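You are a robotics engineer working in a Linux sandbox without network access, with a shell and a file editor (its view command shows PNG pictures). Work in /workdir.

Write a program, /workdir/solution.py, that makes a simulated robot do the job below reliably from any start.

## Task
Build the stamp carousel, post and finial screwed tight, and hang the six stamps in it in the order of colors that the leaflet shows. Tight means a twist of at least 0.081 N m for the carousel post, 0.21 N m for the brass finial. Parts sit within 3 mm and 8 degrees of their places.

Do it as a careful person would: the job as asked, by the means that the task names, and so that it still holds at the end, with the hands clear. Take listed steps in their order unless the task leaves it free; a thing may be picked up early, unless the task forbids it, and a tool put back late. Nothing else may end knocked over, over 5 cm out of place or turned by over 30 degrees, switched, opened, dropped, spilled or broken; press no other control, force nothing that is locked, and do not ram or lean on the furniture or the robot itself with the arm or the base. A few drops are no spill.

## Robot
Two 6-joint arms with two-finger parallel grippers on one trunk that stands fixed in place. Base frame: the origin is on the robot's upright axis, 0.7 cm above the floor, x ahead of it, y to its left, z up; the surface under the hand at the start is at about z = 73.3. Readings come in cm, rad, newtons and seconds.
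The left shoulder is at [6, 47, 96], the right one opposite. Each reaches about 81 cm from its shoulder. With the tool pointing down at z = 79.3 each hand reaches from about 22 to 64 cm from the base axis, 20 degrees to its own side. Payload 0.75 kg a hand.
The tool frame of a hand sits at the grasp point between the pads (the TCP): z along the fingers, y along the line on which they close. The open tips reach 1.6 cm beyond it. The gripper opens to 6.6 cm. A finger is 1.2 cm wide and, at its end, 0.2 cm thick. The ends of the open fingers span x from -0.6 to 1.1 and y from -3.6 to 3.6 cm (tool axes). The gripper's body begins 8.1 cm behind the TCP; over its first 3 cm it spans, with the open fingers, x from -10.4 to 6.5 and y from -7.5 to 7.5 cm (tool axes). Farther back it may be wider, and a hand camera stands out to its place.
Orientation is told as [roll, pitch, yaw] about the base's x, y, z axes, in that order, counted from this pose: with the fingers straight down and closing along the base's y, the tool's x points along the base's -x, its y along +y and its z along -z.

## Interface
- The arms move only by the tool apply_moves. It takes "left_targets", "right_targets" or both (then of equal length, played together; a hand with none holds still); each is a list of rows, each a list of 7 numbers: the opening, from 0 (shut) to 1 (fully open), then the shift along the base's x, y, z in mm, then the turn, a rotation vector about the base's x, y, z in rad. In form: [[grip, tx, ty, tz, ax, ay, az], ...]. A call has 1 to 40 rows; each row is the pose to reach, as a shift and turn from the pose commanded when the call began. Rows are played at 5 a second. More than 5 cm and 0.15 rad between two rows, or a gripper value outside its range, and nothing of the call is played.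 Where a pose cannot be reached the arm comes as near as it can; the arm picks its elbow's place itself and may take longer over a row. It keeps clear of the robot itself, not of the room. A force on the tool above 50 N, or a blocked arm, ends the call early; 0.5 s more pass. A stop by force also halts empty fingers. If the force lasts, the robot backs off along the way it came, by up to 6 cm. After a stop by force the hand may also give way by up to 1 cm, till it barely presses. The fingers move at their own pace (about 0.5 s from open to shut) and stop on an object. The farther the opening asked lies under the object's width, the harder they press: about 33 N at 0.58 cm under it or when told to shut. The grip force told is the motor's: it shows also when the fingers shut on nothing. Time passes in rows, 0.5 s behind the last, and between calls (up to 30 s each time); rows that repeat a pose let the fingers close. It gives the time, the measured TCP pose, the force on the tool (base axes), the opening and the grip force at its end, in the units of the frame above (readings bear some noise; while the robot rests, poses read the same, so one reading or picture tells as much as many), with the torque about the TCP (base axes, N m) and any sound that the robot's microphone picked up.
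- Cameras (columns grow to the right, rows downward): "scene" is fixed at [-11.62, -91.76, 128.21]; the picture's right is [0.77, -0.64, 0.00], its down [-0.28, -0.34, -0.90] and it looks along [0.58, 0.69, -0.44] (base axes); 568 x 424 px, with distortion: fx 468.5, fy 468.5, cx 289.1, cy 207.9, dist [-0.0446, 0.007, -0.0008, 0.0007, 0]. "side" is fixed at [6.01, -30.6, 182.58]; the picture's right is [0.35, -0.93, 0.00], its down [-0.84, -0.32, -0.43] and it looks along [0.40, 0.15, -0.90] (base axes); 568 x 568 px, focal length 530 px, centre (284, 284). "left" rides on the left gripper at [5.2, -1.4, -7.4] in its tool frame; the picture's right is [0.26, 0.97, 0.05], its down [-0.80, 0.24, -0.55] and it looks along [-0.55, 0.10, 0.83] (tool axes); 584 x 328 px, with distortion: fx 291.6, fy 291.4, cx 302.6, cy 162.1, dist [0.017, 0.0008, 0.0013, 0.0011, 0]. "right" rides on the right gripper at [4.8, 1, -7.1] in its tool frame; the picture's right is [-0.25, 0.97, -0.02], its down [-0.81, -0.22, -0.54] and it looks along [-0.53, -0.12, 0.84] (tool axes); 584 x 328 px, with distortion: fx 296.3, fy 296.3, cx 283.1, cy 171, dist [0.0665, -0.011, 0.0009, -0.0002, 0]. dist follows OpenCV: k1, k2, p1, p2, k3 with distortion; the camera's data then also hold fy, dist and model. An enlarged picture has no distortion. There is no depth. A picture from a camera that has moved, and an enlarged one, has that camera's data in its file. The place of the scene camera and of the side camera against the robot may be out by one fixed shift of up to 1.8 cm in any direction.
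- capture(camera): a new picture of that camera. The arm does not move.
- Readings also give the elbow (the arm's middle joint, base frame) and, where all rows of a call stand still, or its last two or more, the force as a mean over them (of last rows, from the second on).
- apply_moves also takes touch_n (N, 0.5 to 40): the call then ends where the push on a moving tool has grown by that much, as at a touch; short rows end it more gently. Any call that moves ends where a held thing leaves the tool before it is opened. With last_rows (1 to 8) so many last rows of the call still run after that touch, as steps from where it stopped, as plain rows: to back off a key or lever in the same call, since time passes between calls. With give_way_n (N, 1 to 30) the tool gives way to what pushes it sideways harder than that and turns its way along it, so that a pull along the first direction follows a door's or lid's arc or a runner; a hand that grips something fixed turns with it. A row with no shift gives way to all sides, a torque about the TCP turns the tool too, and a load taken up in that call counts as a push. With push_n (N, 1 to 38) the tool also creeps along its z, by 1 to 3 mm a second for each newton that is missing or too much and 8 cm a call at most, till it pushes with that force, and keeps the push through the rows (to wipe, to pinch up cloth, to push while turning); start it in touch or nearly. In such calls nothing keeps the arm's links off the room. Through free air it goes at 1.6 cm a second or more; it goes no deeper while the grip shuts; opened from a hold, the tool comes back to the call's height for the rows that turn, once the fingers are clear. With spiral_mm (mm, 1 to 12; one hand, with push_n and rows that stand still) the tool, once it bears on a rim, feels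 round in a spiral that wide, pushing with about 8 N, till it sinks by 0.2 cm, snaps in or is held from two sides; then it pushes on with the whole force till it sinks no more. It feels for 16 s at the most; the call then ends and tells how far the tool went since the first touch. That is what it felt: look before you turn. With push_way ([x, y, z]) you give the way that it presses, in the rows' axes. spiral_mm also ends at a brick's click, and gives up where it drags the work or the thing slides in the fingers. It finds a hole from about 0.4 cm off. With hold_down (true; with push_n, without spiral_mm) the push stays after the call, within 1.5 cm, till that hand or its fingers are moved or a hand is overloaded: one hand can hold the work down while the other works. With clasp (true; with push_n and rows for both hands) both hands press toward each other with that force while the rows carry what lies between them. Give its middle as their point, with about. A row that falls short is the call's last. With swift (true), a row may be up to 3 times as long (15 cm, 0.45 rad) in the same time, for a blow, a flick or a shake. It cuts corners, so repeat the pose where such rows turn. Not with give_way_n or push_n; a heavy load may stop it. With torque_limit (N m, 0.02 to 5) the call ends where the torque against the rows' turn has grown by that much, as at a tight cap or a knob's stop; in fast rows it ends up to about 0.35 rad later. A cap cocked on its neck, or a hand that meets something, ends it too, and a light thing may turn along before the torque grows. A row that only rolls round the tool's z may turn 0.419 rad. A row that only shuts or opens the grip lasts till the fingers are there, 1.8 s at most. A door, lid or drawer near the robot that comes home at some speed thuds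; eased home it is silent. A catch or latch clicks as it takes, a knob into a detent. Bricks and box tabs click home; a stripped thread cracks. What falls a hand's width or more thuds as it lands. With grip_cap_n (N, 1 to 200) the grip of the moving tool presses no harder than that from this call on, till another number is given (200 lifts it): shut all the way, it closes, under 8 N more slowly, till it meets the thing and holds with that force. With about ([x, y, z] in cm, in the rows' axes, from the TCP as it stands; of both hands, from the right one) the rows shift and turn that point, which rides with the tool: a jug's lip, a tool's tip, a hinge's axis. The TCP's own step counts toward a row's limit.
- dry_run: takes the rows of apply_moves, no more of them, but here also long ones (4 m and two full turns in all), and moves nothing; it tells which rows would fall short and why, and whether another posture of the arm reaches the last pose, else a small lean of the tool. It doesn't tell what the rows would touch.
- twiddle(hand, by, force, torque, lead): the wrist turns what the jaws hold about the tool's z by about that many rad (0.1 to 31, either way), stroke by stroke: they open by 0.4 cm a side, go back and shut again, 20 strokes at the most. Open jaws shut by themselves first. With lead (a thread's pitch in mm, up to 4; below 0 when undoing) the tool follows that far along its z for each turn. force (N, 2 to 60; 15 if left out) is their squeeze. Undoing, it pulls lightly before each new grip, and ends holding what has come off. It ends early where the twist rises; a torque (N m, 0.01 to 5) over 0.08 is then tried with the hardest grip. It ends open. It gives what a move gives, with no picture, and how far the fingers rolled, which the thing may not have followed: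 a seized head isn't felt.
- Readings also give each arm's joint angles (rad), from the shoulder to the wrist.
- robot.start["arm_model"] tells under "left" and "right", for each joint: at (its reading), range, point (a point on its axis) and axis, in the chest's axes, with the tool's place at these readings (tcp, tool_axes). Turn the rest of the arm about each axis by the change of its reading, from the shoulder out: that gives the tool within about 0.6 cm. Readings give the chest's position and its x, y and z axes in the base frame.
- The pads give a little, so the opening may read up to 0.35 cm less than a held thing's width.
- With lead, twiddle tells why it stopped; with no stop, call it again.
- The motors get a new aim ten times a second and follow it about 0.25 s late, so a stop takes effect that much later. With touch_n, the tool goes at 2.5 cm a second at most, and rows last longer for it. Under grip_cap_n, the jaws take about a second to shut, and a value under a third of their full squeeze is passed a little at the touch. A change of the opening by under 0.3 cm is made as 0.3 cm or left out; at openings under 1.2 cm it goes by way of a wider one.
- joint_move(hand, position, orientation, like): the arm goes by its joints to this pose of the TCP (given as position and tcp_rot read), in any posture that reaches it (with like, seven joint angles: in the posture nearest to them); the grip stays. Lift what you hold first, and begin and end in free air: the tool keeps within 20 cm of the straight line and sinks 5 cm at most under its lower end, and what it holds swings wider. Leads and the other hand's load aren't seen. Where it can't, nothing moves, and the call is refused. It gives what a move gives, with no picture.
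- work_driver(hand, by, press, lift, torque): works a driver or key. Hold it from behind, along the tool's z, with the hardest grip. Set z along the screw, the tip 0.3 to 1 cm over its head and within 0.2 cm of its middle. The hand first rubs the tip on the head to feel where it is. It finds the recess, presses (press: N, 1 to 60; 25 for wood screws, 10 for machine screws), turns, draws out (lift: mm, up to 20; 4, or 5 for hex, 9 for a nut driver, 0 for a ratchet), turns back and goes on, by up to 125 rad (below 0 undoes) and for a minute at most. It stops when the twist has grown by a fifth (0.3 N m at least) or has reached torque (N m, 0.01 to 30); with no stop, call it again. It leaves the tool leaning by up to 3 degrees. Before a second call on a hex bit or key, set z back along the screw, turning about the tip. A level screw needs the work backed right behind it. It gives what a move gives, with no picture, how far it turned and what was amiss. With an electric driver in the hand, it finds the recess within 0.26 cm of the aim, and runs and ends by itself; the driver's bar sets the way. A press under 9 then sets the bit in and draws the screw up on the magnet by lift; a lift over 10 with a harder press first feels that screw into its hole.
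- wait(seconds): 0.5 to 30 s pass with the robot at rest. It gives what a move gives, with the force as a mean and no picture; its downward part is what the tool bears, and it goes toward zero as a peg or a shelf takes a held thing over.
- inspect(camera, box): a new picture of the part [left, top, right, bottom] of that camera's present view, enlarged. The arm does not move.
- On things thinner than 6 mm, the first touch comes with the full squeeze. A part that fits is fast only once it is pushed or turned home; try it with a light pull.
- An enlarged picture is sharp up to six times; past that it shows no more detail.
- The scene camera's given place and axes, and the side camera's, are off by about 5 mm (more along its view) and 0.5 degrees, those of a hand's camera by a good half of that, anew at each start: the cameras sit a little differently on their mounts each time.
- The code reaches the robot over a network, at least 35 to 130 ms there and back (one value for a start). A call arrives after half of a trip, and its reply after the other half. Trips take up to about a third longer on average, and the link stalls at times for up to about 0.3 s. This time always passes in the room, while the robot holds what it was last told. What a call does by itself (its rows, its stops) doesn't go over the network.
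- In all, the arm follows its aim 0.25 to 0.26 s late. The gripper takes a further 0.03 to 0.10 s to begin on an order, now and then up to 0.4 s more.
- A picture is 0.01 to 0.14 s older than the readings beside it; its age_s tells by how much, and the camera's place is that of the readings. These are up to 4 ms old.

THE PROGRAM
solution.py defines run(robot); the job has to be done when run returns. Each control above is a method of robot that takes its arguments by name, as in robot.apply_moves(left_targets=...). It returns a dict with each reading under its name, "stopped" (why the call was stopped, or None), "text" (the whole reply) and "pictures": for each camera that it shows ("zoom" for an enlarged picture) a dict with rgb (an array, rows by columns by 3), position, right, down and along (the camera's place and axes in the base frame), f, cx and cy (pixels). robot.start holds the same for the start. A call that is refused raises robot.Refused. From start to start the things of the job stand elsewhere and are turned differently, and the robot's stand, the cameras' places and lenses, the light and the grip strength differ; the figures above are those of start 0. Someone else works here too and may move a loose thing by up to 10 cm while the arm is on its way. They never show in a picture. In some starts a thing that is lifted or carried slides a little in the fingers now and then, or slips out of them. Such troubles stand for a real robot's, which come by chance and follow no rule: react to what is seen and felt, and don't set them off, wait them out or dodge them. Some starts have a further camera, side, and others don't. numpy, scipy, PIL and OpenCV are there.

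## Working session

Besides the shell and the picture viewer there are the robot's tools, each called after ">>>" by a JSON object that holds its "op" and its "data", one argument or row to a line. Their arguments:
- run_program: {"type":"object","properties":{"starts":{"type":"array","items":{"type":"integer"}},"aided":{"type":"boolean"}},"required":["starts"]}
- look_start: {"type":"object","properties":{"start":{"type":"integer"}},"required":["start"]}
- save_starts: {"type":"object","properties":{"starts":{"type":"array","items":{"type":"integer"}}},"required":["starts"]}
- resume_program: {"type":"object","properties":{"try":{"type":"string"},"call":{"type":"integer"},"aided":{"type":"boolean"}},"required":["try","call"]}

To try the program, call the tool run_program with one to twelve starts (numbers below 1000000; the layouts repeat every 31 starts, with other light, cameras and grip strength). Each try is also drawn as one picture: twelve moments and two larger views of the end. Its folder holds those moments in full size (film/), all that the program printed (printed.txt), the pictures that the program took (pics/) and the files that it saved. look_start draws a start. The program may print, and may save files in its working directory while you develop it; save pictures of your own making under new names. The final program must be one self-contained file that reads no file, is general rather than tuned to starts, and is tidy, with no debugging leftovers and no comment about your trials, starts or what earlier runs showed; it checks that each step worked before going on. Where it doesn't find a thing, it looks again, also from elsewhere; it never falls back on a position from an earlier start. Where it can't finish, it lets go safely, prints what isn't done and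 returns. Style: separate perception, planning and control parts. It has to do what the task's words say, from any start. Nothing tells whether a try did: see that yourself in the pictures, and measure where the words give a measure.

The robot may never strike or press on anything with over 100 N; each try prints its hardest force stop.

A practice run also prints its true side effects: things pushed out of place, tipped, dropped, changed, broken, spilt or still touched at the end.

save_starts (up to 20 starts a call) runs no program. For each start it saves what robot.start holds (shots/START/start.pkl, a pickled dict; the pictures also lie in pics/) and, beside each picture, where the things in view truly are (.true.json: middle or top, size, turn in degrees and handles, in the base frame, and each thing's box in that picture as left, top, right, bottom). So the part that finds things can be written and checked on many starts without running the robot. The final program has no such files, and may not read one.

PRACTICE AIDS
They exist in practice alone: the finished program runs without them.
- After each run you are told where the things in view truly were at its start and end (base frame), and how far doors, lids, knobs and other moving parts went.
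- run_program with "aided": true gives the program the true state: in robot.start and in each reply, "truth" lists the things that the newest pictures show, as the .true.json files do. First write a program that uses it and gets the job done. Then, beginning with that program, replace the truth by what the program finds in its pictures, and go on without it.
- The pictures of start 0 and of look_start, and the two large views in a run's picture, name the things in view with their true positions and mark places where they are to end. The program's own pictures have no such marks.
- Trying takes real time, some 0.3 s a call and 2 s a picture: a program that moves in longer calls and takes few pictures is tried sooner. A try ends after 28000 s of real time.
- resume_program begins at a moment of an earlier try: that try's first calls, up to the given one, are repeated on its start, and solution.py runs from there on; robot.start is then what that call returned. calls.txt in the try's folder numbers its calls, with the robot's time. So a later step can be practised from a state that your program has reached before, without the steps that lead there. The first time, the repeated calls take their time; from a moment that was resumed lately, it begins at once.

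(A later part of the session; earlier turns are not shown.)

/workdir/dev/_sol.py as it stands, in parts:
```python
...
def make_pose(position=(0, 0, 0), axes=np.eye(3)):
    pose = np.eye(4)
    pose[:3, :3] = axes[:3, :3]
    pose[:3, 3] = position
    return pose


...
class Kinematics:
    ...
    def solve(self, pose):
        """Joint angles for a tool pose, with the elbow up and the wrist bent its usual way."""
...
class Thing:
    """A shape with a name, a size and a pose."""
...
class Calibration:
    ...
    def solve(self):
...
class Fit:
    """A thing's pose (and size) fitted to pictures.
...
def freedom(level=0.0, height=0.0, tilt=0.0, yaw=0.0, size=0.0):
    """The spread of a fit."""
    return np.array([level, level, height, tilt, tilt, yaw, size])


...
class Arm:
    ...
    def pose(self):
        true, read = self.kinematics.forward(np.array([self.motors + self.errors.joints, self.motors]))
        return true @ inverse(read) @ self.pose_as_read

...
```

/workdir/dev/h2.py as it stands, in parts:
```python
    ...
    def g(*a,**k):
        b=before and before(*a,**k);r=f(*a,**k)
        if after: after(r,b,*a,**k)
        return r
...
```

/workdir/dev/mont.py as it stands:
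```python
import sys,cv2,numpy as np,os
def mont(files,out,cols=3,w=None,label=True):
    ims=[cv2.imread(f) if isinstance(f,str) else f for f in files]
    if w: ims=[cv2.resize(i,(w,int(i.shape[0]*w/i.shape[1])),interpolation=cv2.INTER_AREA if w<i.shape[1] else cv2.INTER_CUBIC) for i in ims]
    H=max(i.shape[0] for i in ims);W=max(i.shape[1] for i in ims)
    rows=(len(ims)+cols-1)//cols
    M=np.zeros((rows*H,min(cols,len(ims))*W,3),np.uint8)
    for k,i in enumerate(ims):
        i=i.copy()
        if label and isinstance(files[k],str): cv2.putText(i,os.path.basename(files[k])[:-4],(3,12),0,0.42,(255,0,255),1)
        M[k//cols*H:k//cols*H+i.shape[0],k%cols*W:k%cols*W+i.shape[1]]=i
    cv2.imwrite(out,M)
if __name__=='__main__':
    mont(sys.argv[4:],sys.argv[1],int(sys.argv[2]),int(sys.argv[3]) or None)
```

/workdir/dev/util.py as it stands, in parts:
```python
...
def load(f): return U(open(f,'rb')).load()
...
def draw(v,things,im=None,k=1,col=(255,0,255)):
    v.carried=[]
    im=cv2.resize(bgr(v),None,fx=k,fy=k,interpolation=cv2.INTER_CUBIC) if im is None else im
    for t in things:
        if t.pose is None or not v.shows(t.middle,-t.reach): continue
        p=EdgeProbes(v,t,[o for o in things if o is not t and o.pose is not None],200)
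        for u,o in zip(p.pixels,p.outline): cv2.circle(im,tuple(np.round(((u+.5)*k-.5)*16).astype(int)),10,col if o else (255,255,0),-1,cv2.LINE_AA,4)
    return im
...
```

```bash
cd /workdir/dev && cat src/55_hand.py src/50_arm.py; cat vw.py
```

```text
# ======================================================================================
# Control: taking, carrying and putting down
# ======================================================================================

class Hand:
    """One arm at work in the scene. `load` is what it holds, posed in the tool's frame."""

    def __init__(self, arm):
        self.arm = arm
        self.scene = self.partner = self.load = self.view = None

    @property
    def held(self):
        return self.load.at(self.arm.pose @ self.load.pose)

    @property
    def empty(self):
        return self.arm.opening < 0.4

    def require(self, reason):
        """Raises if the robot ended a move early."""
        if reason:
            raise Trouble(f"the {self.arm.side} arm stopped: {reason}")

    def planner(self):
        other = self.partner.arm
        obstacles = np.vstack([self.scene.obstacles(), hand_points(other.kinematics, other.posture)])
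        return Planner(self.arm.kinematics, obstacles, self.scene.table + BOARD_THICKNESS, self.arm.opening, self.load)

    def go(self, posture):
        """Takes a free way to a posture."""
        way = self.planner().route(self.arm.posture, posture)
        if way is None or self.arm.kinematics.slack(posture) < -0.1:
            raise Trouble(f"the {self.arm.side} arm has no free way")
        self.require(self.arm.sweep(way, 0.7 if self.load else 1.0))

    def travel(self, tool):
        """Takes a free way to a tool pose, once the other arm has made room."""
        self.partner.rest()
        self.go(self.arm.kinematics.solve(tool))

    def rest(self):
        if norm(self.arm.posture - rest_posture(self.arm)) > 0.1:
            self.go(rest_posture(self.arm))

    def move(self, tool, pace=0.5, touching=False):
        self.require(self.arm.glide(tool, pace, touching=touching))

    def open(self, width):
        if abs(self.arm.grip * FULL_OPENING - width) > 0.1:
            self.require(self.arm.set_grip(width))

    def tool_for(self, pose):
        """The tool's pose that puts the load at a pose."""
        return pose @ inverse(self.load.pose)

    def carry(self, pose, pace=0.3, touching=False):
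        self.move(self.tool_for(pose), pace, touching)

    def align(self, pose, height=0.0, level=0.06):
        """Brings the point of the load's axis at this height finely to where the pose has it."""
        self.arm.settle(self.tool_for(pose), self.load.level(height), level, 0.15)

    def grips(self, thing):
        return -0.6 < self.arm.opening - GRIPS[thing.kind].width * thing.scale < 0.35

    def look(self, slip=0.15):
        """Takes a picture, and sees in it how the load now sits in the fingers."""
        view = self.view = self.arm.look()
        if self.load:
            if not self.grips(self.load):
                raise Trouble(f"{self.load} is not in the fingers")
            spread = np.array([slip, 0.08, slip, 0.015, GRIPS[self.load.kind].swing * slip, 0.25 * slip, 0])
            guess = self.load.at(view.tool @ self.load.pose)
            fit = refit(guess, [view], spread, self.scene.others(), view.tool, slipped(guess, view.tool))
            if not fit.convincing:
                raise Trouble(f"{self.load} is not seen in the fingers")
            self.load, view.carried = fit.thing.at(inverse(view.tool) @ fit.thing.pose), [fit.thing]
        return view

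    def look_at(self, name, tool):
        """Takes a picture from a place near a tool pose where the fingers and the load hide little of a thing."""
        thing, others, kinematics = self.scene.things[name], self.scene.others(name), self.arm.kinematics
        self.partner.rest()
        planner, steps = self.planner(), np.linspace(-12, 12, 9)
        tools = [shifted(tool, shift) for shift in box(steps, steps, (3, 6, 10, 14))]
        tools = [own for own in tools if planner.allows(kinematics.solve(own), 1.5)]
        if not tools:
            raise Trouble(f"there is no place to look at {thing} from")
        self.travel(max(tools, key=lambda own: min(share_in_sight(self.view.imagined(own), thing, others), 0.55)
                        - 0.015 * norm((own - tool)[:3, 3]) - 0.02 * bool(self.load) * self.scene.peril(own[:3, 3])))
        return self.look(0.3)

    def shut_on(self, thing, force=200):
        self.require(self.arm.set_grip(0.0, grip_cap_n=force))
        if not self.grips(thing):
            raise Trouble(f"the fingers missed {thing}")

    def seize(self, name):
        """Shuts the fingers on a thing that lies between them; from now on it is the load."""
        self.shut_on(self.scene.things[name])
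        thing = self.scene.take(name)
        self.load = thing.at(inverse(self.arm.pose) @ thing.pose)
        self.load.pose[1, 3] -= self.load.level(GRIPS[thing.kind].height)[1]

    def approach(self, hop):
        """Brings the open fingers round a thing, looking at it twice on the way."""
        planned, views = self.scene.things[hop.name].pose, []

        def tool_as_seen(level, height):
            views.append(self.look())
            thing = self.scene.measure(hop.name, views, freedom(level, height, 0.03 * (lean(planned) > 0.01), 0.05))
            if lean(thing.pose, planned[:3, 2]) > 0.3:
                raise Surprise(f"{thing} leans otherwise than it seemed to")
            return thing.pose @ hop.grasp

        self.arm.tried.append(planned @ hop.grasp)
        self.open(hop.opening)
        self.travel(backed(planned @ hop.grasp, HOVER))
        tool = tool_as_seen(0.5, 0.15)
        self.move(backed(tool, HOVER / 2))
        self.move(tool, 0.3)
        self.arm.settle(tool_as_seen(0.2, 0.2), TIPS * UP, 0.1, 0.12)

    def pick(self, hop):
        """Grips a thing and lifts it; it goes back if it is then not seen in the fingers."""
        self.approach(hop)
        self.seize(hop.name)
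        down = self.arm.pose
        self.move(shifted(down, Transfer.LIFT[0]), 0.3)
        try:
            self.look(0.3)
        except Trouble:
            if not self.empty:
                self.set_on_ground(down)
            raise

    def let_go(self):
        thing = self.scene.put(self.held)
        self.load = None
        self.open(opening_for(thing))

    def back_off(self):
        self.move(backed(self.arm.pose, HOVER / 2), 0.3, touching=True)
        self.move(backed(self.arm.pose, HOVER / 2))

    def set_on_ground(self, tool):
        """Lowers the load step by step until the ground bears it or the tool is just past a pose, and lets go."""
        start, goal = self.arm.pose, shifted(tool, -0.4 * UP)
        for pose in between(start, goal, np.linspace(0, 1, 2 + int(norm((goal - start)[:3, 3]) / 0.7))[1:]):
            self.move(pose, 0.15, touching=True)
            if self.arm.pose[2, 3] > pose[2, 3] + 0.4:
                break
        self.require(self.arm.bear(0))
        self.let_go()

    def put_down(self, pose):
        self.travel(self.tool_for(shifted(pose, Transfer.LIFT[0])))
        with contextlib.suppress(Trouble):
            self.look(0.3)
            self.carry(shifted(pose, 1.4 * UP))
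            self.align(shifted(pose, 0.9 * UP), level=0.3)
        self.set_on_ground(self.tool_for(pose))
        self.back_off()

    def slide_foot(self, hop, site):
        """Takes the heavy foot by its stud, right over the boss, and draws it along; eases it where it sticks."""
        self.approach(hop)
        foot = self.scene.things["foot"]
        self.move(shifted(self.arm.pose, -0.55 * UP), 0.1, touching=True)
        self.shut_on(foot)
        self.require(self.arm.bear(0))
        start, way, lift = self.arm.pose, (site - foot.level(0)) * [1, 1, 0], 0.05
        for length in np.linspace(0, norm(way) + 0.8, 2 + int(norm(way) / 1.5))[1:]:
            goal = shifted(start, length * unit(way) + lift * UP)
            self.move(goal, 0.3, touching=True)
            lag = norm((goal - self.arm.pose)[:2, 3])
            lift += 0.3 * (lag > 2.2)
            if lag > 4.5:
                break
        self.move(make_pose(self.arm.pose[:3, 3], start), 0.15, touching=True)
        self.open(hop.opening)
        self.scene.put(foot.at(shifted(foot.pose, (self.arm.pose - start)[:3, 3] * [1, 1, 0])))
        self.back_off()
        self.scene.measure_carousel([self.look()], 0.6)

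    def withdraw(self):
        """Gets clear of the work, and puts down what is still in the fingers unless that is fast."""
        self.arm.pause()
        if self.empty:
            self.load = None
        here = self.arm.pose
        if self.load and self.planner().clearance(self.arm.posture) < 1.5:
            self.move(shifted(here, 1.5 * UP), 0.2, touching=True)
            if self.arm.pose[2, 3] < here[2, 3] + 0.7:
                self.set_on_ground(here)
            else:
                self.move(shifted(here, 4 * UP), 0.3, touching=True)
        if self.load:
            self.put_down(Transfer(self.scene, [self.arm], self.held, inverse(self.load.pose)[None]).parking_pose())
        elif self.planner().clearance(self.arm.posture) < 1.5:
            if self.arm.grip == 0:
                self.open(self.arm.opening + FINGER_ROOM)
            self.back_off()
        self.rest()


# ======================================================================================
# Control: one arm
# ======================================================================================

class Link:
    """The line to the robot; keeps the newest readings."""

    def __init__(self, robot):
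        self.robot = robot
        self.readings = robot.start

    def call(self, name, **arguments):
        try:
            reply = getattr(self.robot, name)(**arguments)
        except self.robot.Refused as refusal:
            raise Trouble(f"{name} was refused: {refusal}") from refusal
        if "clock" in reply:
            self.readings = reply
        return reply


class Arm:
    """Moves one arm in true coordinates, allowing for the sag and the friction of its joints.

    `aim` is what the motors were last told; `lead` is how far each joint's aim is into its band of friction.
    """

    SAG = np.array([0, 18.5, 9, 45, 20, 0]) / 1000          # rad for each unit of gravity's torque
    BAND = np.array([2.8, 6.5, 3, 2, 3, 3.2]) / 1000        # rad by which a moving joint trails
    LOADED_BAND = np.array([0, 9.5, 6, 9, 6, 0]) / 1000     # more of that for each unit of torque
    SOFTNESS = np.array([6, 7.1, 4, 18, 9, 50]) / 1000      # rad by which a joint gives way to 1 N m
    MAX_ROWS = 40

    def __init__(self, link, side):
        start = link.readings
        self.link, self.side = link, side
        self.kinematics = Kinematics(start["arm_model"][side], np.round(start["chest position"], 1))
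        self.errors = ArmErrors(self.kinematics)
        at = np.array(start["arm_model"][side]["at"])[Kinematics.JOINTS]
        self.mount = inverse(self.kinematics.forward(at)) @ stated_pose(start["pictures"][side])
        self.grip = 1.0
        self.lead = np.zeros(6)
        self.aim = self.posture + self._give(self.posture)[0]
        self.free_moves = 0
        self.tried = []

    def read(self, name):
        return np.array(self.link.readings[f"{self.side}_{name}"])

    @property
    def motors(self):
        return self.read("joint angles")[Kinematics.JOINTS]

    @property
    def opening(self):
        return float(self.read("gripper_width"))

    @property
    def pose_as_read(self):
        axes = Rotation.from_euler("xyz", self.read("tcp_rot")).as_matrix() @ tool_axes(0.0)
        return make_pose(self.read("position"), axes)

    @property
    def pose(self):
        true, read = self.kinematics.forward(np.array([self.motors + self.errors.joints, self.motors]))
        return true @ inverse(read) @ self.pose_as_read

    @property
    def posture(self):
        return self.kinematics.solve(self.pose)

    @property
    def target(self):
        """The posture that the arm would now have if it touched nothing."""
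        posture = self.aim + self.errors.joints - self.lead
        return posture - self._give(posture)[0]

    def _give(self, posture):
        """Each joint's sag and its band of friction in a posture."""
        postures = posture + 1e-5 * np.eye(7, 6)
        (elbow, wrist), tool = self.kinematics.elbow_and_wrist(postures), self.kinematics.forward(postures)
        energy = (0.3 * elbow[:, 2] + 0.7 * wrist[:, 2]) / 30 + 0.15 * tool[:, 2, 2] - 0.015 * tool[:, 2, 0]
        torque = (energy[:6] - energy[6]) / 1e-5
        return self.SAG * torque, self.BAND + self.LOADED_BAND * abs(torque)

    def _strain(self):
        """How far each joint's aim is ahead of the middle of its band, going by the motors' torques."""
        jacobian = self.kinematics.jacobian(self.posture, -UP * self.kinematics.hand)
        torques = np.r_[self.read("ft_force") / 100, self.read("moment")] @ jacobian
        return 0.3 * self._give(self.posture)[1] * np.eye(6)[1] - self.SOFTNESS * torques

    def pause(self):
        self.link.call("wait", seconds=0.5)

    def look(self):
        """A picture, taken once the arm has come to rest."""
        self.pause()
        return self._view(self.link.call("capture", camera=self.side)["pictures"][self.side])

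    def _view(self, picture):
        return View(picture, self.errors, self.motors, self.mount, self.opening)

    def _send(self, aims, **options):
        """Plays joint aims as rows. Returns why the robot ended them early, or None."""
        for first in range(0, len(aims), self.MAX_ROWS):
            chunk = aims[first:first + self.MAX_ROWS]
            start = self.kinematics.forward(self.aim)
            rows = [[self.grip, *(goal - start)[:3, 3] * 10, *rotation_vector(goal @ inverse(start))]
                    for goal in self.kinematics.forward(chunk)]
            reply = self.link.call("apply_moves", **{f"{self.side}_targets": np.array(rows).tolist()}, **options)
            reason = reply["stopped"] or next((key for key in reply if "out of reach" in key), None)
            if reason:
                sag, band = self._give(self.posture)
                self.aim = self.posture - self.errors.joints + sag + self._strain()
                self.lead, self.free_moves = np.clip(self._strain(), -band, band), 0
                return reason
            for aim in chunk:
                band = self._give(aim)[1]
                self.aim, self.lead = aim, np.clip(self.lead + aim - self.aim, -band, band)
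        return None

    def play(self, postures, **options):
        """Runs through postures, a row for each. Returns why the robot ended early, or None."""
        before, lead, aims = self.target, self.lead, [self.aim]
        for posture in postures:
            sag, band = self._give(posture)
            lead = lead + np.clip(abs(posture - before) / 0.002, 0, 1) * (band * np.sign(posture - before) - lead)
            aim, before = posture + sag + lead - self.errors.joints, posture
            a, b = self.kinematics.forward([aims[-1], aim])
            count = int(max(norm((b - a)[:3, 3]) / 4.7, norm(rotation_vector(inverse(a) @ b)) / 0.14)) + 1
            aims += list(np.linspace(aims[-1], aim, count + 1)[1:])
        return self._send(aims[1:], **options)

    def sweep(self, postures, pace=1.0, touching=False, **options):
        """Runs through a dense chain of postures, easing in and out. Returns why it ended early, or None."""
        chain = np.vstack([self.target, postures])
        poses = self.kinematics.forward(chain)
        turns = norm(rotation_vector(poses[1:, :3, :3] @ np.swapaxes(poses[:-1, :3, :3], 1, 2)))
        steps = np.max([norm(np.diff(poses[:, :3, 3], axis=0)) / 3.0, turns / 0.115,
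                        abs(np.diff(chain, axis=0)).max(axis=1) / 0.18], axis=0) / pace
        way = np.r_[0, np.cumsum(steps + 1e-9)]
        count = int(np.ceil(way[-1])) + 2
        speeds = np.minimum(1, np.minimum(np.arange(count) + 1, np.arange(count, 0, -1)) / 3)
        stations = way[-1] * np.cumsum(speeds) / speeds.sum()
        reason = self.play(np.column_stack([np.interp(stations, way, joint) for joint in chain.T]), **options)
        if not reason and not touching:
            self.free_moves += 1
            self.aim = self.aim + (self.posture - self.target) / min(self.free_moves, 8)
        return reason

    def glide(self, goal, pace=0.5, **options):
        """Moves the tool straight to a pose. Returns why it ended early, or None."""
        poses = between(self.kinematics.forward(self.target), goal, np.linspace(0, 1, 13)[1:])
        return self.sweep(self.kinematics.solve(poses), pace, **options)

    def settle(self, goal, point=np.zeros(3), level=0.11, height=0.25, angle=0.017):
        """Corrects, with as few joints as will do, until a point of the tool frame is this near to its goal."""
        limits = np.array([level, level, height, angle, angle, 2 * angle])
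        for _ in range(8):
            pose, posture = self.pose, self.posture
            error = np.r_[place(goal, point) - place(pose, point), rotation_vector(goal @ inverse(pose))] / limits
            if max(norm(error[:2]), abs(error[2]), norm(error[3:5]), abs(error[5])) < 1:
                return True
            for joints in ([0, 0, 0, 1, 1, 1], [1, 0, 1, 1, 1, 1], [1] * 6):
                jacobian = self.kinematics.jacobian(posture, point) / limits[:, None] * joints
                step = np.linalg.solve(jacobian.T @ jacobian + 100 * np.eye(6), jacobian.T @ error)
                if norm(error - jacobian @ step) < 0.85:
                    break
            slack = self._give(posture)[1] * np.sign(step) - self.lead
            step = 0.85 * step + 0.85 * slack * np.clip(abs(step) / 0.004, 0, 1)
            if self._send(np.linspace(self.aim, self.aim + step, 4 + int(abs(step).sum() / 0.1))[1:]):
                break
        return False

    def roll(self, angle, step=0.4, **options):
        """Turns the tool about its own axis alone. Returns why it ended early, or None."""
        goal = self.aim + np.eye(6)[5] * angle * self.kinematics.mirror
        return self._send(np.linspace(self.aim, goal, 2 + int(abs(angle) / step))[1:], **options)

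    def bear(self, force):
        """Leans straight down on what the tool touches, with about this many newtons; 0 eases off."""
        band = self._give(self.posture)[1]
        wanted = -force * self.SOFTNESS * self.kinematics.jacobian(self.posture, np.zeros(3))[2] / 100
        wanted[1] += np.sign(force) * band[1]
        self.lead[1:3] = np.clip(self._strain(), -band, band)[1:3]
        return self._send(np.linspace(self.aim, self.aim + (wanted - self._strain()) * [0, 1, 1, 0, 0, 0], 5)[1:])

    def twist(self, count=1):
        """The mean of some readings of the torque against a clockwise roll."""
        moments = [self.read("moment")]
        for _ in range(count - 1):
            self.pause()
            moments.append(self.read("moment"))
        return -np.mean(moments, axis=0) @ self.pose_as_read[:3, 2]

    def set_grip(self, opening, **options):
        """Asks for an opening in cm; the arm stands still."""
        self.grip = float(np.clip(opening / FULL_OPENING, 0, 1))
        return self._send([self.aim] * 3, **options)


from util import *
d=sorted(glob.glob('/workdir/runs/%s*'%sys.argv[1]),key=len)[0];V={v.number:v for v in load(d+'/views.pkl')}
ks=[int(x) for x in sys.argv[2:]] or list(V)[-6:]
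ims=[]
for k in ks:
    im=draw(V[k],getattr(V[k],'fits',[]));cv2.putText(im,'%d %s'%(k,V[k].side),(4,16),0,.55,(255,0,255),2);ims.append(im)
mont(ims,'../view/a.png',3,560)
```

```bash
cd /workdir/dev && OMP_NUM_THREADS=1 python3 vw.py 035_start9 301 304 307 284
```

```text
(no output)
```

View /workdir/view/a.png

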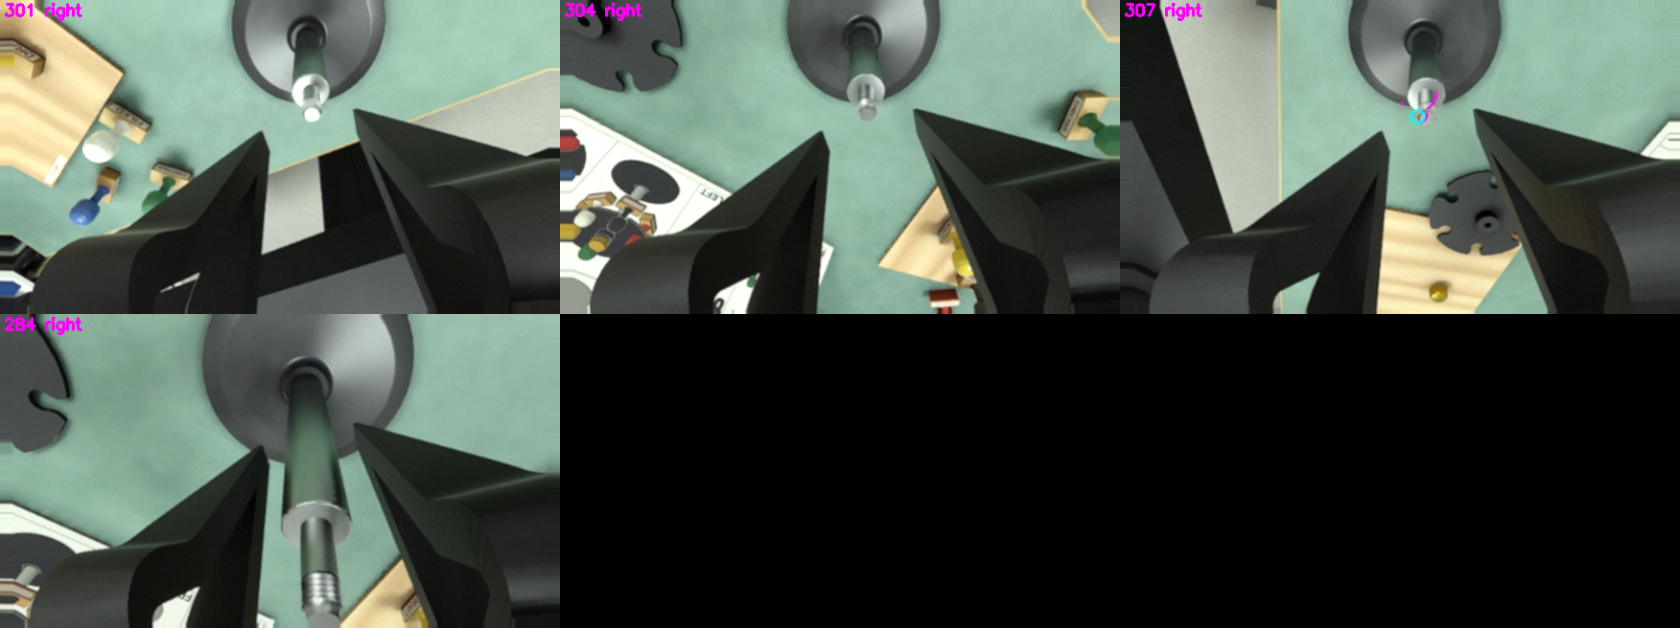

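```bash
cd /workdir/dev && grep -h "^\[[0-9]*\] cal" ../runs/035_*/log.txt ../runs/034_start9/log.txt; cat util.py; cat src/20_views.py
```

```text
[69] cal 0.17 [ 72.28 -13.78  86.07] [-1.7  0.   0.1  2.8  2.3  0.6 -0.8 -0.5 -3.3] [ 0.6  0.3 -0.1  0.1 -1.1  4.  -0.2  1.4  0.8]
[70] cal 0.20 [75.24 -1.04 84.96] [-1.1 -0.1  0.3  2.9  1.5  1.7  0.7 -3.6 -1.4] [-0.8  0.2 -0.1  2.2  1.5 -0.5 -1.9  1.4  1.9]
[69] cal 0.16 [71.66 -6.43 86.91] [-1.  -0.6  0.1  0.9  1.3  0.3 -0.2 -1.2  1. ] [ 1.6 -0.2 -0.4 -2.7 -1.1 -1.8  3.5  4.2 -0.3]
[69] cal 0.21 [72.42 -1.23 85.27] [ 1.5  0.4 -0.1 -4.  -0.7 -1.8 -2.5 -2.1  1.2] [ 0.4  0.2 -0.  -1.5 -0.2 -0.5  1.6 -0.9 -1.7]
[67] cal 0.21 [83.6   1.14 85.09] [ 1.6  0.5 -0.8 -3.  -2.2 -1.7 -0.4  1.8  5. ] [-0.3 -0.2  0.1 -0.7 -0.1  0.3  1.1  0.6  0.2]
[70] cal 0.12 [66.25 -6.27 86.23] [ 0.7  0.   0.1 -2.2 -0.7 -4.4  3.6  0.8 -3.2] [ 0.4  0.3 -0.3 -0.9 -0.1 -1.8 -1.1  0.   0.3]
[71] cal 0.10 [66.02 -1.36 86.06] [-0.5 -0.1  0.2  0.7  0.1  1.4  2.2 -2.8  4.4] [-0.8 -0.1  0.   2.7 -0.5 -3.9 -1.2  3.1  1.8]
[70] cal 0.20 [ 71.57 -13.89  86.06] [ 0.  -0.3  0.5 -1.9  0.5  1.2  1.5 -2.6  0.7] [ 0.1  0.3 -0.7  1.5 -0.5  1.3  1.   3.7 -4.2]
[70] cal 0.18 [ 71.78 -13.93  86.39] [ 0.  -0.3  0.5 -1.8  0.5  1.1  1.7 -2.6  2.6] [ 0.   0.2 -0.6  1.5 -0.5  1.2  0.1  3.  -2.5]
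import sys,pickle,glob,os,types,time
src=''.join(open(f).read() for f in sorted(glob.glob('/workdir/dev/src/*.py')))
open('/workdir/dev/_sol.py','w').write(src) if (not os.path.exists('/workdir/dev/_sol.py') or open('/workdir/dev/_sol.py').read()!=src) else None
sys.path.insert(0,'/workdir/dev')
import _sol
from _sol import *
from mont import mont
np.set_printoptions(precision=2,suppress=True,linewidth=200)
class U(pickle.Unpickler):
    def find_class(s,m,n): return getattr(_sol,n) if m.startswith('<') else super().find_class(m,n)
def load(f): return U(open(f,'rb')).load()
def bgr(v): return cv2.cvtColor(v.rgb,cv2.COLOR_RGB2BGR)
def draw(v,things,im=None,k=1,col=(255,0,255)):
    v.carried=[]
    im=cv2.resize(bgr(v),None,fx=k,fy=k,interpolation=cv2.INTER_CUBIC) if im is None else im
    for t in things:
        if t.pose is None or not v.shows(t.middle,-t.reach): continue
        p=EdgeProbes(v,t,[o for o in things if o is not t and o.pose is not None],200)
        for u,o in zip(p.pixels,p.outline): cv2.circle(im,tuple(np.round(((u+.5)*k-.5)*16).astype(int)),10,col if o else (255,255,0),-1,cv2.LINE_AA,4)
    return im
def crop(v,things,t,px=400,f=1.15):
    v.carried=[]
    u=v.project(t.middle);h=f*t.reach*v.focal[0]/norm(t.middle-v.eye);k=px/(2*h)
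    M=np.array([[k,0,px/2-k*u[0]],[0,k,px/2-k*u[1]]]);im=cv2.warpAffine(bgr(v),M,(px,px),flags=cv2.INTER_CUBIC)
    for t in things:
        if t.pose is None or not v.shows(t.middle,-t.reach): continue
        p=EdgeProbes(v,t,[o for o in things if o is not t and o.pose is not None],200)
        for x,o in zip(p.pixels,p.outline): cv2.circle(im,tuple(np.round((M@np.r_[x,1])*16).astype(int)),14,(255,0,255) if o else (255,255,0),-1,cv2.LINE_AA,4)
    return im
NAMES={'carousel foot':'foot','carousel post':'post','stamp holder disc':'disc','brass finial':'finial',**{c+' office stamp':c for c in COLOURS}}
Thing.__setstate__=lambda s,x:s.__init__(*x)
STARTS=[0,2,5,9,11,13,14,18,21,23,26,29]
def data(n): return load('/workdir/runs/020_start%d/data.pkl'%n)
LONG={v:k for k,v in NAMES.items()}

def truthpose(T,n):
    t=T[LONG[n]];return np.array(t['centre'])
View.carried=[]
# ======================================================================================
# Perception: pictures and self-calibration
# ======================================================================================

class ArmErrors:
    """What separates an arm's readings from the truth: the joints' zeros and the camera's seat."""

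    SPREAD = np.r_[np.radians([0.4, 0.4, 0.4, 2.0, 1.5, 4.0]), 0.2, 0.2, 0.5, np.radians([0.25, 0.25, 0.25])]

    def __init__(self, kinematics):
        self.kinematics = kinematics
        self.values = np.zeros(12)

    @property
    def joints(self):
        return self.values[:6]

    @property
    def seat(self):
        return make_pose(self.values[6:9], rotation(self.values[9:]))


class View:
    """A picture of a hand's camera, freed of distortion, with the pose that it was taken from."""

    TONES = (20 * np.sqrt(np.arange(256) + 12.0)).astype(np.float32)

    def __init__(self, picture, errors, motors, mount, opening):
        self.focal = np.array([picture["f"], picture.get("fy", picture["f"])])
        self.centre = np.array([picture["cx"], picture["cy"]]) - 0.5
        self.size = np.array(picture["rgb"].shape[1::-1])
        matrix = np.array([[self.focal[0], 0, self.centre[0]], [0, self.focal[1], self.centre[1]], [0, 0, 1]])
        source = cv2.initUndistortRectifyMap(matrix, np.array(picture.get("dist", np.zeros(5)), float), None,
                                             matrix, tuple(self.size), cv2.CV_32FC2)[0]
        self.rgb = cv2.remap(np.asarray(picture["rgb"], np.uint8), source, None, cv2.INTER_CUBIC,
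                             borderMode=cv2.BORDER_REPLICATE)
        self.errors, self.motors, self.mount, self.opening = errors, motors, mount, opening
        self.carried = []
        self.given = inverse(errors.kinematics.forward(motors)) @ stated_pose(picture)
        self.update()

    def update(self):
        """Works the camera's and the tool's true poses out from the arm's errors as now known."""
        camera = self.errors.kinematics.forward(self.motors + self.errors.joints) @ self.given
        self.tool = camera @ inverse(self.mount)
        self.pose = camera @ self.errors.seat
        self.eye = self.pose[:3, 3]

    def imagined(self, tool):
        """The same camera, with what the hand carries, at another pose of the tool."""
        view, motion = copy.copy(self), tool @ inverse(self.tool)
        view.tool, view.pose, view.eye = tool, motion @ self.pose, place(motion, self.eye)
        view.carried = [thing.at(motion @ thing.pose) for thing in self.carried]
        return view

    def project(self, points):
        local = (points - self.eye) @ self.pose[:3, :3]
        return local[..., :2] / np.maximum(local[..., 2:], 0.2) * self.focal + self.centre

    def rays(self, pixels):
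        flat = (pixels - self.centre) / self.focal
        return unit(flat @ self.pose[:3, :2].T + self.pose[:3, 2])

    def on_plane(self, pixels, point, normal=UP):
        rays = self.rays(pixels)
        return self.eye + rays * ((point - self.eye) @ normal / (rays @ normal))[..., None]

    def shows(self, point, margin=0.0):
        """Whether a point is inside the picture's frame, by a margin in cm."""
        depth, pixel = (point - self.eye) @ self.pose[:3, 2], self.project(point)
        return depth > 2 and min(*pixel, *(self.size - pixel)) > margin * self.focal[0] / depth

    def softened(self, pixels):
        """The picture with its dark tones spread out, blurred to suit steps of so many pixels."""
        return cv2.GaussianBlur(cv2.LUT(self.rgb, self.TONES), (0, 0), max(0.7, 0.5 * pixels))


def stated_pose(picture):
    axes = np.column_stack([picture["right"], picture["down"], picture["along"]])
    return make_pose(picture["position"], Rotation.from_matrix(axes).as_matrix())


def sample(image, pixels, how=cv2.INTER_LINEAR):
    """Image values at an array of pixel positions; zero outside."""
    grid = np.asarray(pixels, np.float32)
    values = cv2.remap(image, grid.reshape(grid.shape[0], -1, 2), None, how)
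    return values.reshape(grid.shape[:-1] + image.shape[2:])


def peak_offset(before, peak, after):
    """Where a parabola through three neighbouring values has its top."""
    return np.clip(0.5 * (before - after) / np.minimum(before - 2 * peak + after, -1e-9), -0.5, 0.5)


class Sheet:
    """A plane with a pixel grid on it, seen from the front: x to the right, y upward, z toward the viewer."""

    def __init__(self, point, normal, size, pixels_per_cm):
        right = unit(np.cross(UP, normal))
        self.pose = make_pose(point, np.column_stack([right, np.cross(unit(normal), right), unit(normal)]))
        self.density = pixels_per_cm
        self.size = (np.array(size) * pixels_per_cm).astype(int)

    def points(self, pixels):
        flat = (np.asarray(pixels) - self.size / 2) / self.density * [1, -1]
        return flat @ self.pose[:3, :2].T + self.pose[:3, 3]

    def grid(self):
        return self.points(np.dstack(np.meshgrid(np.arange(self.size[0]), np.arange(self.size[1]))))


class Calibration:
    """Finds both arms' errors, and the leaflet's plane, from many pictures of the leaflet's print."""

    def __init__(self, views, errors):
        self.views, self.errors = views, errors
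        self.grey = [cv2.cvtColor(view.rgb, cv2.COLOR_RGB2GRAY) for view in views]
        self.point = self.normal = self.marks = None
        self.misfit = np.inf

    def solve(self):
        tracks = self._matched_features()
        self._first_plane(*tracks)
        self._adjust(*tracks, noise=5.0)
        self._adjust(*tracks, noise=0.6)
        for _ in range(2):
            self._adjust(*self._matched_patches(), noise=0.3)
        return self

    def _matched_features(self):
        """Tracks (view, track number, pixel) of features that two pictures show on one plane."""
        sift, matcher = cv2.SIFT_create(600), cv2.BFMatcher()
        features = [sift.detectAndCompute(grey, None) for grey in self.grey]
        rows = []
        for i, j in itertools.combinations(range(len(self.views)), 2):
            if min(len(features[i][0]), len(features[j][0])) < 20:
                continue
            pairs = matcher.knnMatch(features[i][1], features[j][1], 2)
            matches = [best for best, second in pairs if best.distance < 0.75 * second.distance]
            if len(matches) < 20:
                continue
            here = np.array([features[i][0][match.queryIdx].pt for match in matches])
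            there = np.array([features[j][0][match.trainIdx].pt for match in matches])
            good = np.flatnonzero(cv2.findHomography(here, there, cv2.RANSAC, 1.5)[1])
            if len(good) >= 18:
                for k in good[::len(good) // 16]:
                    rows += [(i, len(rows) // 2, *here[k]), (j, len(rows) // 2, *there[k])]
        if len(rows) < 15 * len(self.views):
            raise Trouble("the leaflet is not in the pictures")
        rows = np.array(rows)
        return rows[:, 0].astype(int), rows[:, 1].astype(int), rows[:, 2:]

    def _first_plane(self, view_numbers, _, pixels):
        eyes = np.array([self.views[i].eye for i in view_numbers])
        rays = np.array([self.views[i].rays(pixel) for i, pixel in zip(view_numbers, pixels)])
        cross = np.cross(rays[::2], rays[1::2])
        wide = norm(cross) >= np.median(norm(cross))
        depth = np.sum(np.cross(eyes[1::2] - eyes[::2], rays[1::2]) * cross, axis=1)[wide] / norm(cross[wide]) ** 2
        self.point = np.median(eyes[::2][wide] + depth[:, None] * rays[::2][wide], axis=0)
        self.normal = unit(eyes.mean(axis=0) - self.point)

    def _matched_patches(self):
        """Finer tracks: the pictures are laid on the plane and patches of their median are sought in each."""
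        sheet = Sheet(self.point, self.normal, (56, 42), 10)
        grid = sheet.grid()
        flats = [sample(grey, view.project(grid)) for grey, view in zip(self.grey, self.views)]
        model = np.percentile(flats, 60, axis=0).astype(np.uint8)
        rows = []
        for track, (x, y) in enumerate(cv2.goodFeaturesToTrack(model, 200, 0.04, 9, blockSize=5)[:, 0].astype(int)):
            if min(x, y, *(sheet.size - [x, y])) < 14:
                continue
            for i, flat in enumerate(flats):
                match = cv2.matchTemplate(flat[y - 12:y + 13, x - 12:x + 13], model[y - 8:y + 9, x - 8:x + 9],
                                          cv2.TM_CCOEFF_NORMED)
                _, best, _, (u, v) = cv2.minMaxLoc(match)
                if best > 0.9 and 0 < u < 8 and 0 < v < 8:
                    spot = (x + u - 4 + peak_offset(*match[v, u - 1:u + 2]),
                            y + v - 4 + peak_offset(*match[v - 1:v + 2, u]))
                    rows.append((i, track, *self.views[i].project(sheet.points(spot))))
        if len(rows) < 300:
            raise Trouble("the pictures of the leaflet do not agree")
        rows = np.array(rows)
        return rows[:, 0].astype(int), np.unique(rows[:, 1], return_inverse=True)[1], rows[:, 2:]

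    def _adjust(self, view_numbers, tracks, pixels, noise):
        """Bundle adjustment: all rays of a track are to meet the plane in one point."""
        frame = Sheet(self.point, self.normal, (1, 1), 1).pose
        members = [view_numbers == i for i in range(len(self.views))]
        spread = np.r_[np.tile(ArmErrors.SPREAD, len(self.errors)), 1.0, 1.0, 20.0]

        def misfits(values):
            for errors, own in zip(self.errors, values[:-3].reshape(-1, 12)):
                errors.values = own
            self.normal = unit(frame[:3, :3] @ [values[-3], values[-2], 1.0])
            self.point = place(frame, [0, 0, values[-1]])
            hits, off = np.empty((len(tracks), 3)), np.empty((len(tracks), 2))
            for view, own in zip(self.views, members):
                view.update()
                hits[own] = view.on_plane(pixels[own], self.point, self.normal)
            self.marks = np.column_stack([np.bincount(tracks, x) for x in hits.T]) / np.bincount(tracks)[:, None]
            for view, own in zip(self.views, members):
                off[own] = view.project(self.marks[tracks[own]]) - pixels[own]
            self.misfit = np.median(norm(off))
            off = off.ravel() / noise
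            return np.r_[0.4 * np.sign(off) * np.sqrt(np.log1p(off ** 2)), values / spread]

        first = np.r_[np.concatenate([errors.values for errors in self.errors]), 0.0, 0.0, 0.0]
        misfits(least_squares(misfits, first, method="lm", x_scale=spread, max_nfev=450, ftol=1e-4).x)
        self.point = np.median(self.marks, axis=0)
        self.point -= self.normal * ((self.point - self.marks[0]) @ self.normal)
```

```bash
cd /workdir/dev && cat > t20.py <<'E'
from util import *
d='/workdir/runs/035_start9';V={v.number:v for v in load(d+'/views.pkl')}
post=Thing('post',1.066,make_pose([39.45,-9.2,77.06]));foot=Thing('foot',1.066,make_pose([39.45,-9.2,75.0]))
ims=[]
for k in (284,301,304,307):
    v=V[k];v.carried=[]
    f=Fit(post,[v],freedom(.3,.05),[]).solve();g=Fit(foot,[v],freedom(.5,.6),[f.thing]).solve()
    print(k,'post %.2f'%f.quality,f.thing.pose[:3,3],'foot %.2f'%g.quality,g.thing.pose[:3,3], 'eye',v.eye, np.degrees(v.motors))
    ims.append(draw(v,[f.thing,g.thing]))
for ve in (.05,.1,.2):
    Fit.VIEW_ERROR=ve
    f=Fit(post,[V[k] for k in (301,304,307)],freedom(.15,.15),[]).solve();print(ve,f.quality,f.thing.pose[:3,3],f.gone)
mont(ims,'../view/a.png',2,700)
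E
OMP_NUM_THREADS=1 python3 t20.py; grep -n "fit q.* post" ../runs/034_start9/log.txt | tail -8
```

```text
284 post 0.52 [39.44 -9.21 77.07] foot 0.84 [39.41 -9.37 74.72] eye [ 34.82 -12.78  93.78] [48.19 36.1  75.52 -1.38 69.67 -0.92]
301 post 0.64 [39.43 -9.44 77.09] foot 0.85 [39.6  -9.54 74.8 ] eye [ 44.59 -12.02 102.03] [  48.47   31.28   67.49   -1.72   81.88 -115.62]
304 post 0.46 [39.37 -9.14 77.08] foot 0.83 [39.32 -9.3  74.79] eye [ 34.71 -12.71 102.02] [48.41 31.23 67.49 -1.6  81.88 -1.6 ]
307 post 0.52 [39.66 -9.22 77.05] foot 0.84 [39.64 -9.17 74.77] eye [ 38.38  -3.49 101.89] [ 48.19  31.23  67.78  -1.38  81.47 113.27]
0.05 0.30285130932344406 [39.21 -9.34 76.76] True
0.1 0.3874906827617624 [39.28 -9.24 77.02] True
0.2 0.39245078424225277 [39.28 -9.18 77.07] True
74:[152]    fit q0.66 s1.0 post p[39.73 -8.54 77.46] lean[ 0. -0.] yaw-97 s1.067 d [-1.2 -0.4  0. ] vsT [1 4 0] Tyaw -35 tilt 0
81:[164]    fit q0.65 s0.8 post p[39.69 -8.57 77.32] lean[ 0. -0.] yaw-97 s1.067 d [-0.3 -0.3 -1.4] vsT [1 3 0] Tyaw 57 tilt 0
87:[175]    fit q0.65 s0.8 post p[39.65 -8.61 77.23] lean[ 0. -0.] yaw-97 s1.067 d [-0.4 -0.4 -0.9] vsT [1 4 0] Tyaw 148 tilt 0
93:[189]    fit q0.65 s0.9 post p[39.73 -8.69 77.12] lean[ 0. -0.] yaw-97 s1.067 d [ 0.8 -0.8 -1.1] vsT [1 3 0] Tyaw -121 tilt 0
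99:[214]    fit q0.70 s0.8 post p[39.65 -8.84 77.03] lean[ 0. -0.] yaw-97 s1.067 d [-0.8 -1.4 -1. ] vsT [0 4 0] Tyaw -30 tilt 0
105:[235]    fit q0.68 s0.8 post p[39.66 -8.81 76.92] lean[ 0. -0.] yaw-97 s1.067 d [ 0.1  0.3 -1.1] vsT [ 1  5 -2] Tyaw -177 tilt 0
117:[257]    fit q0.54 s2.7 post p[39.61 -8.77 76.98] lean[ 0. -0.] yaw-97 s1.067 d [-0.5  0.4  0.6] vsT [ 1  4 -1] Tyaw -177 tilt 0
118:[257]    fit q0.54 s2.7 post p[39.61 -8.77 76.98] lean[ 0. -0.] yaw-97 s1.067 d [-0.5  0.4  0.7] vsT [ 1  4 -1] Tyaw -177 tilt 0
```

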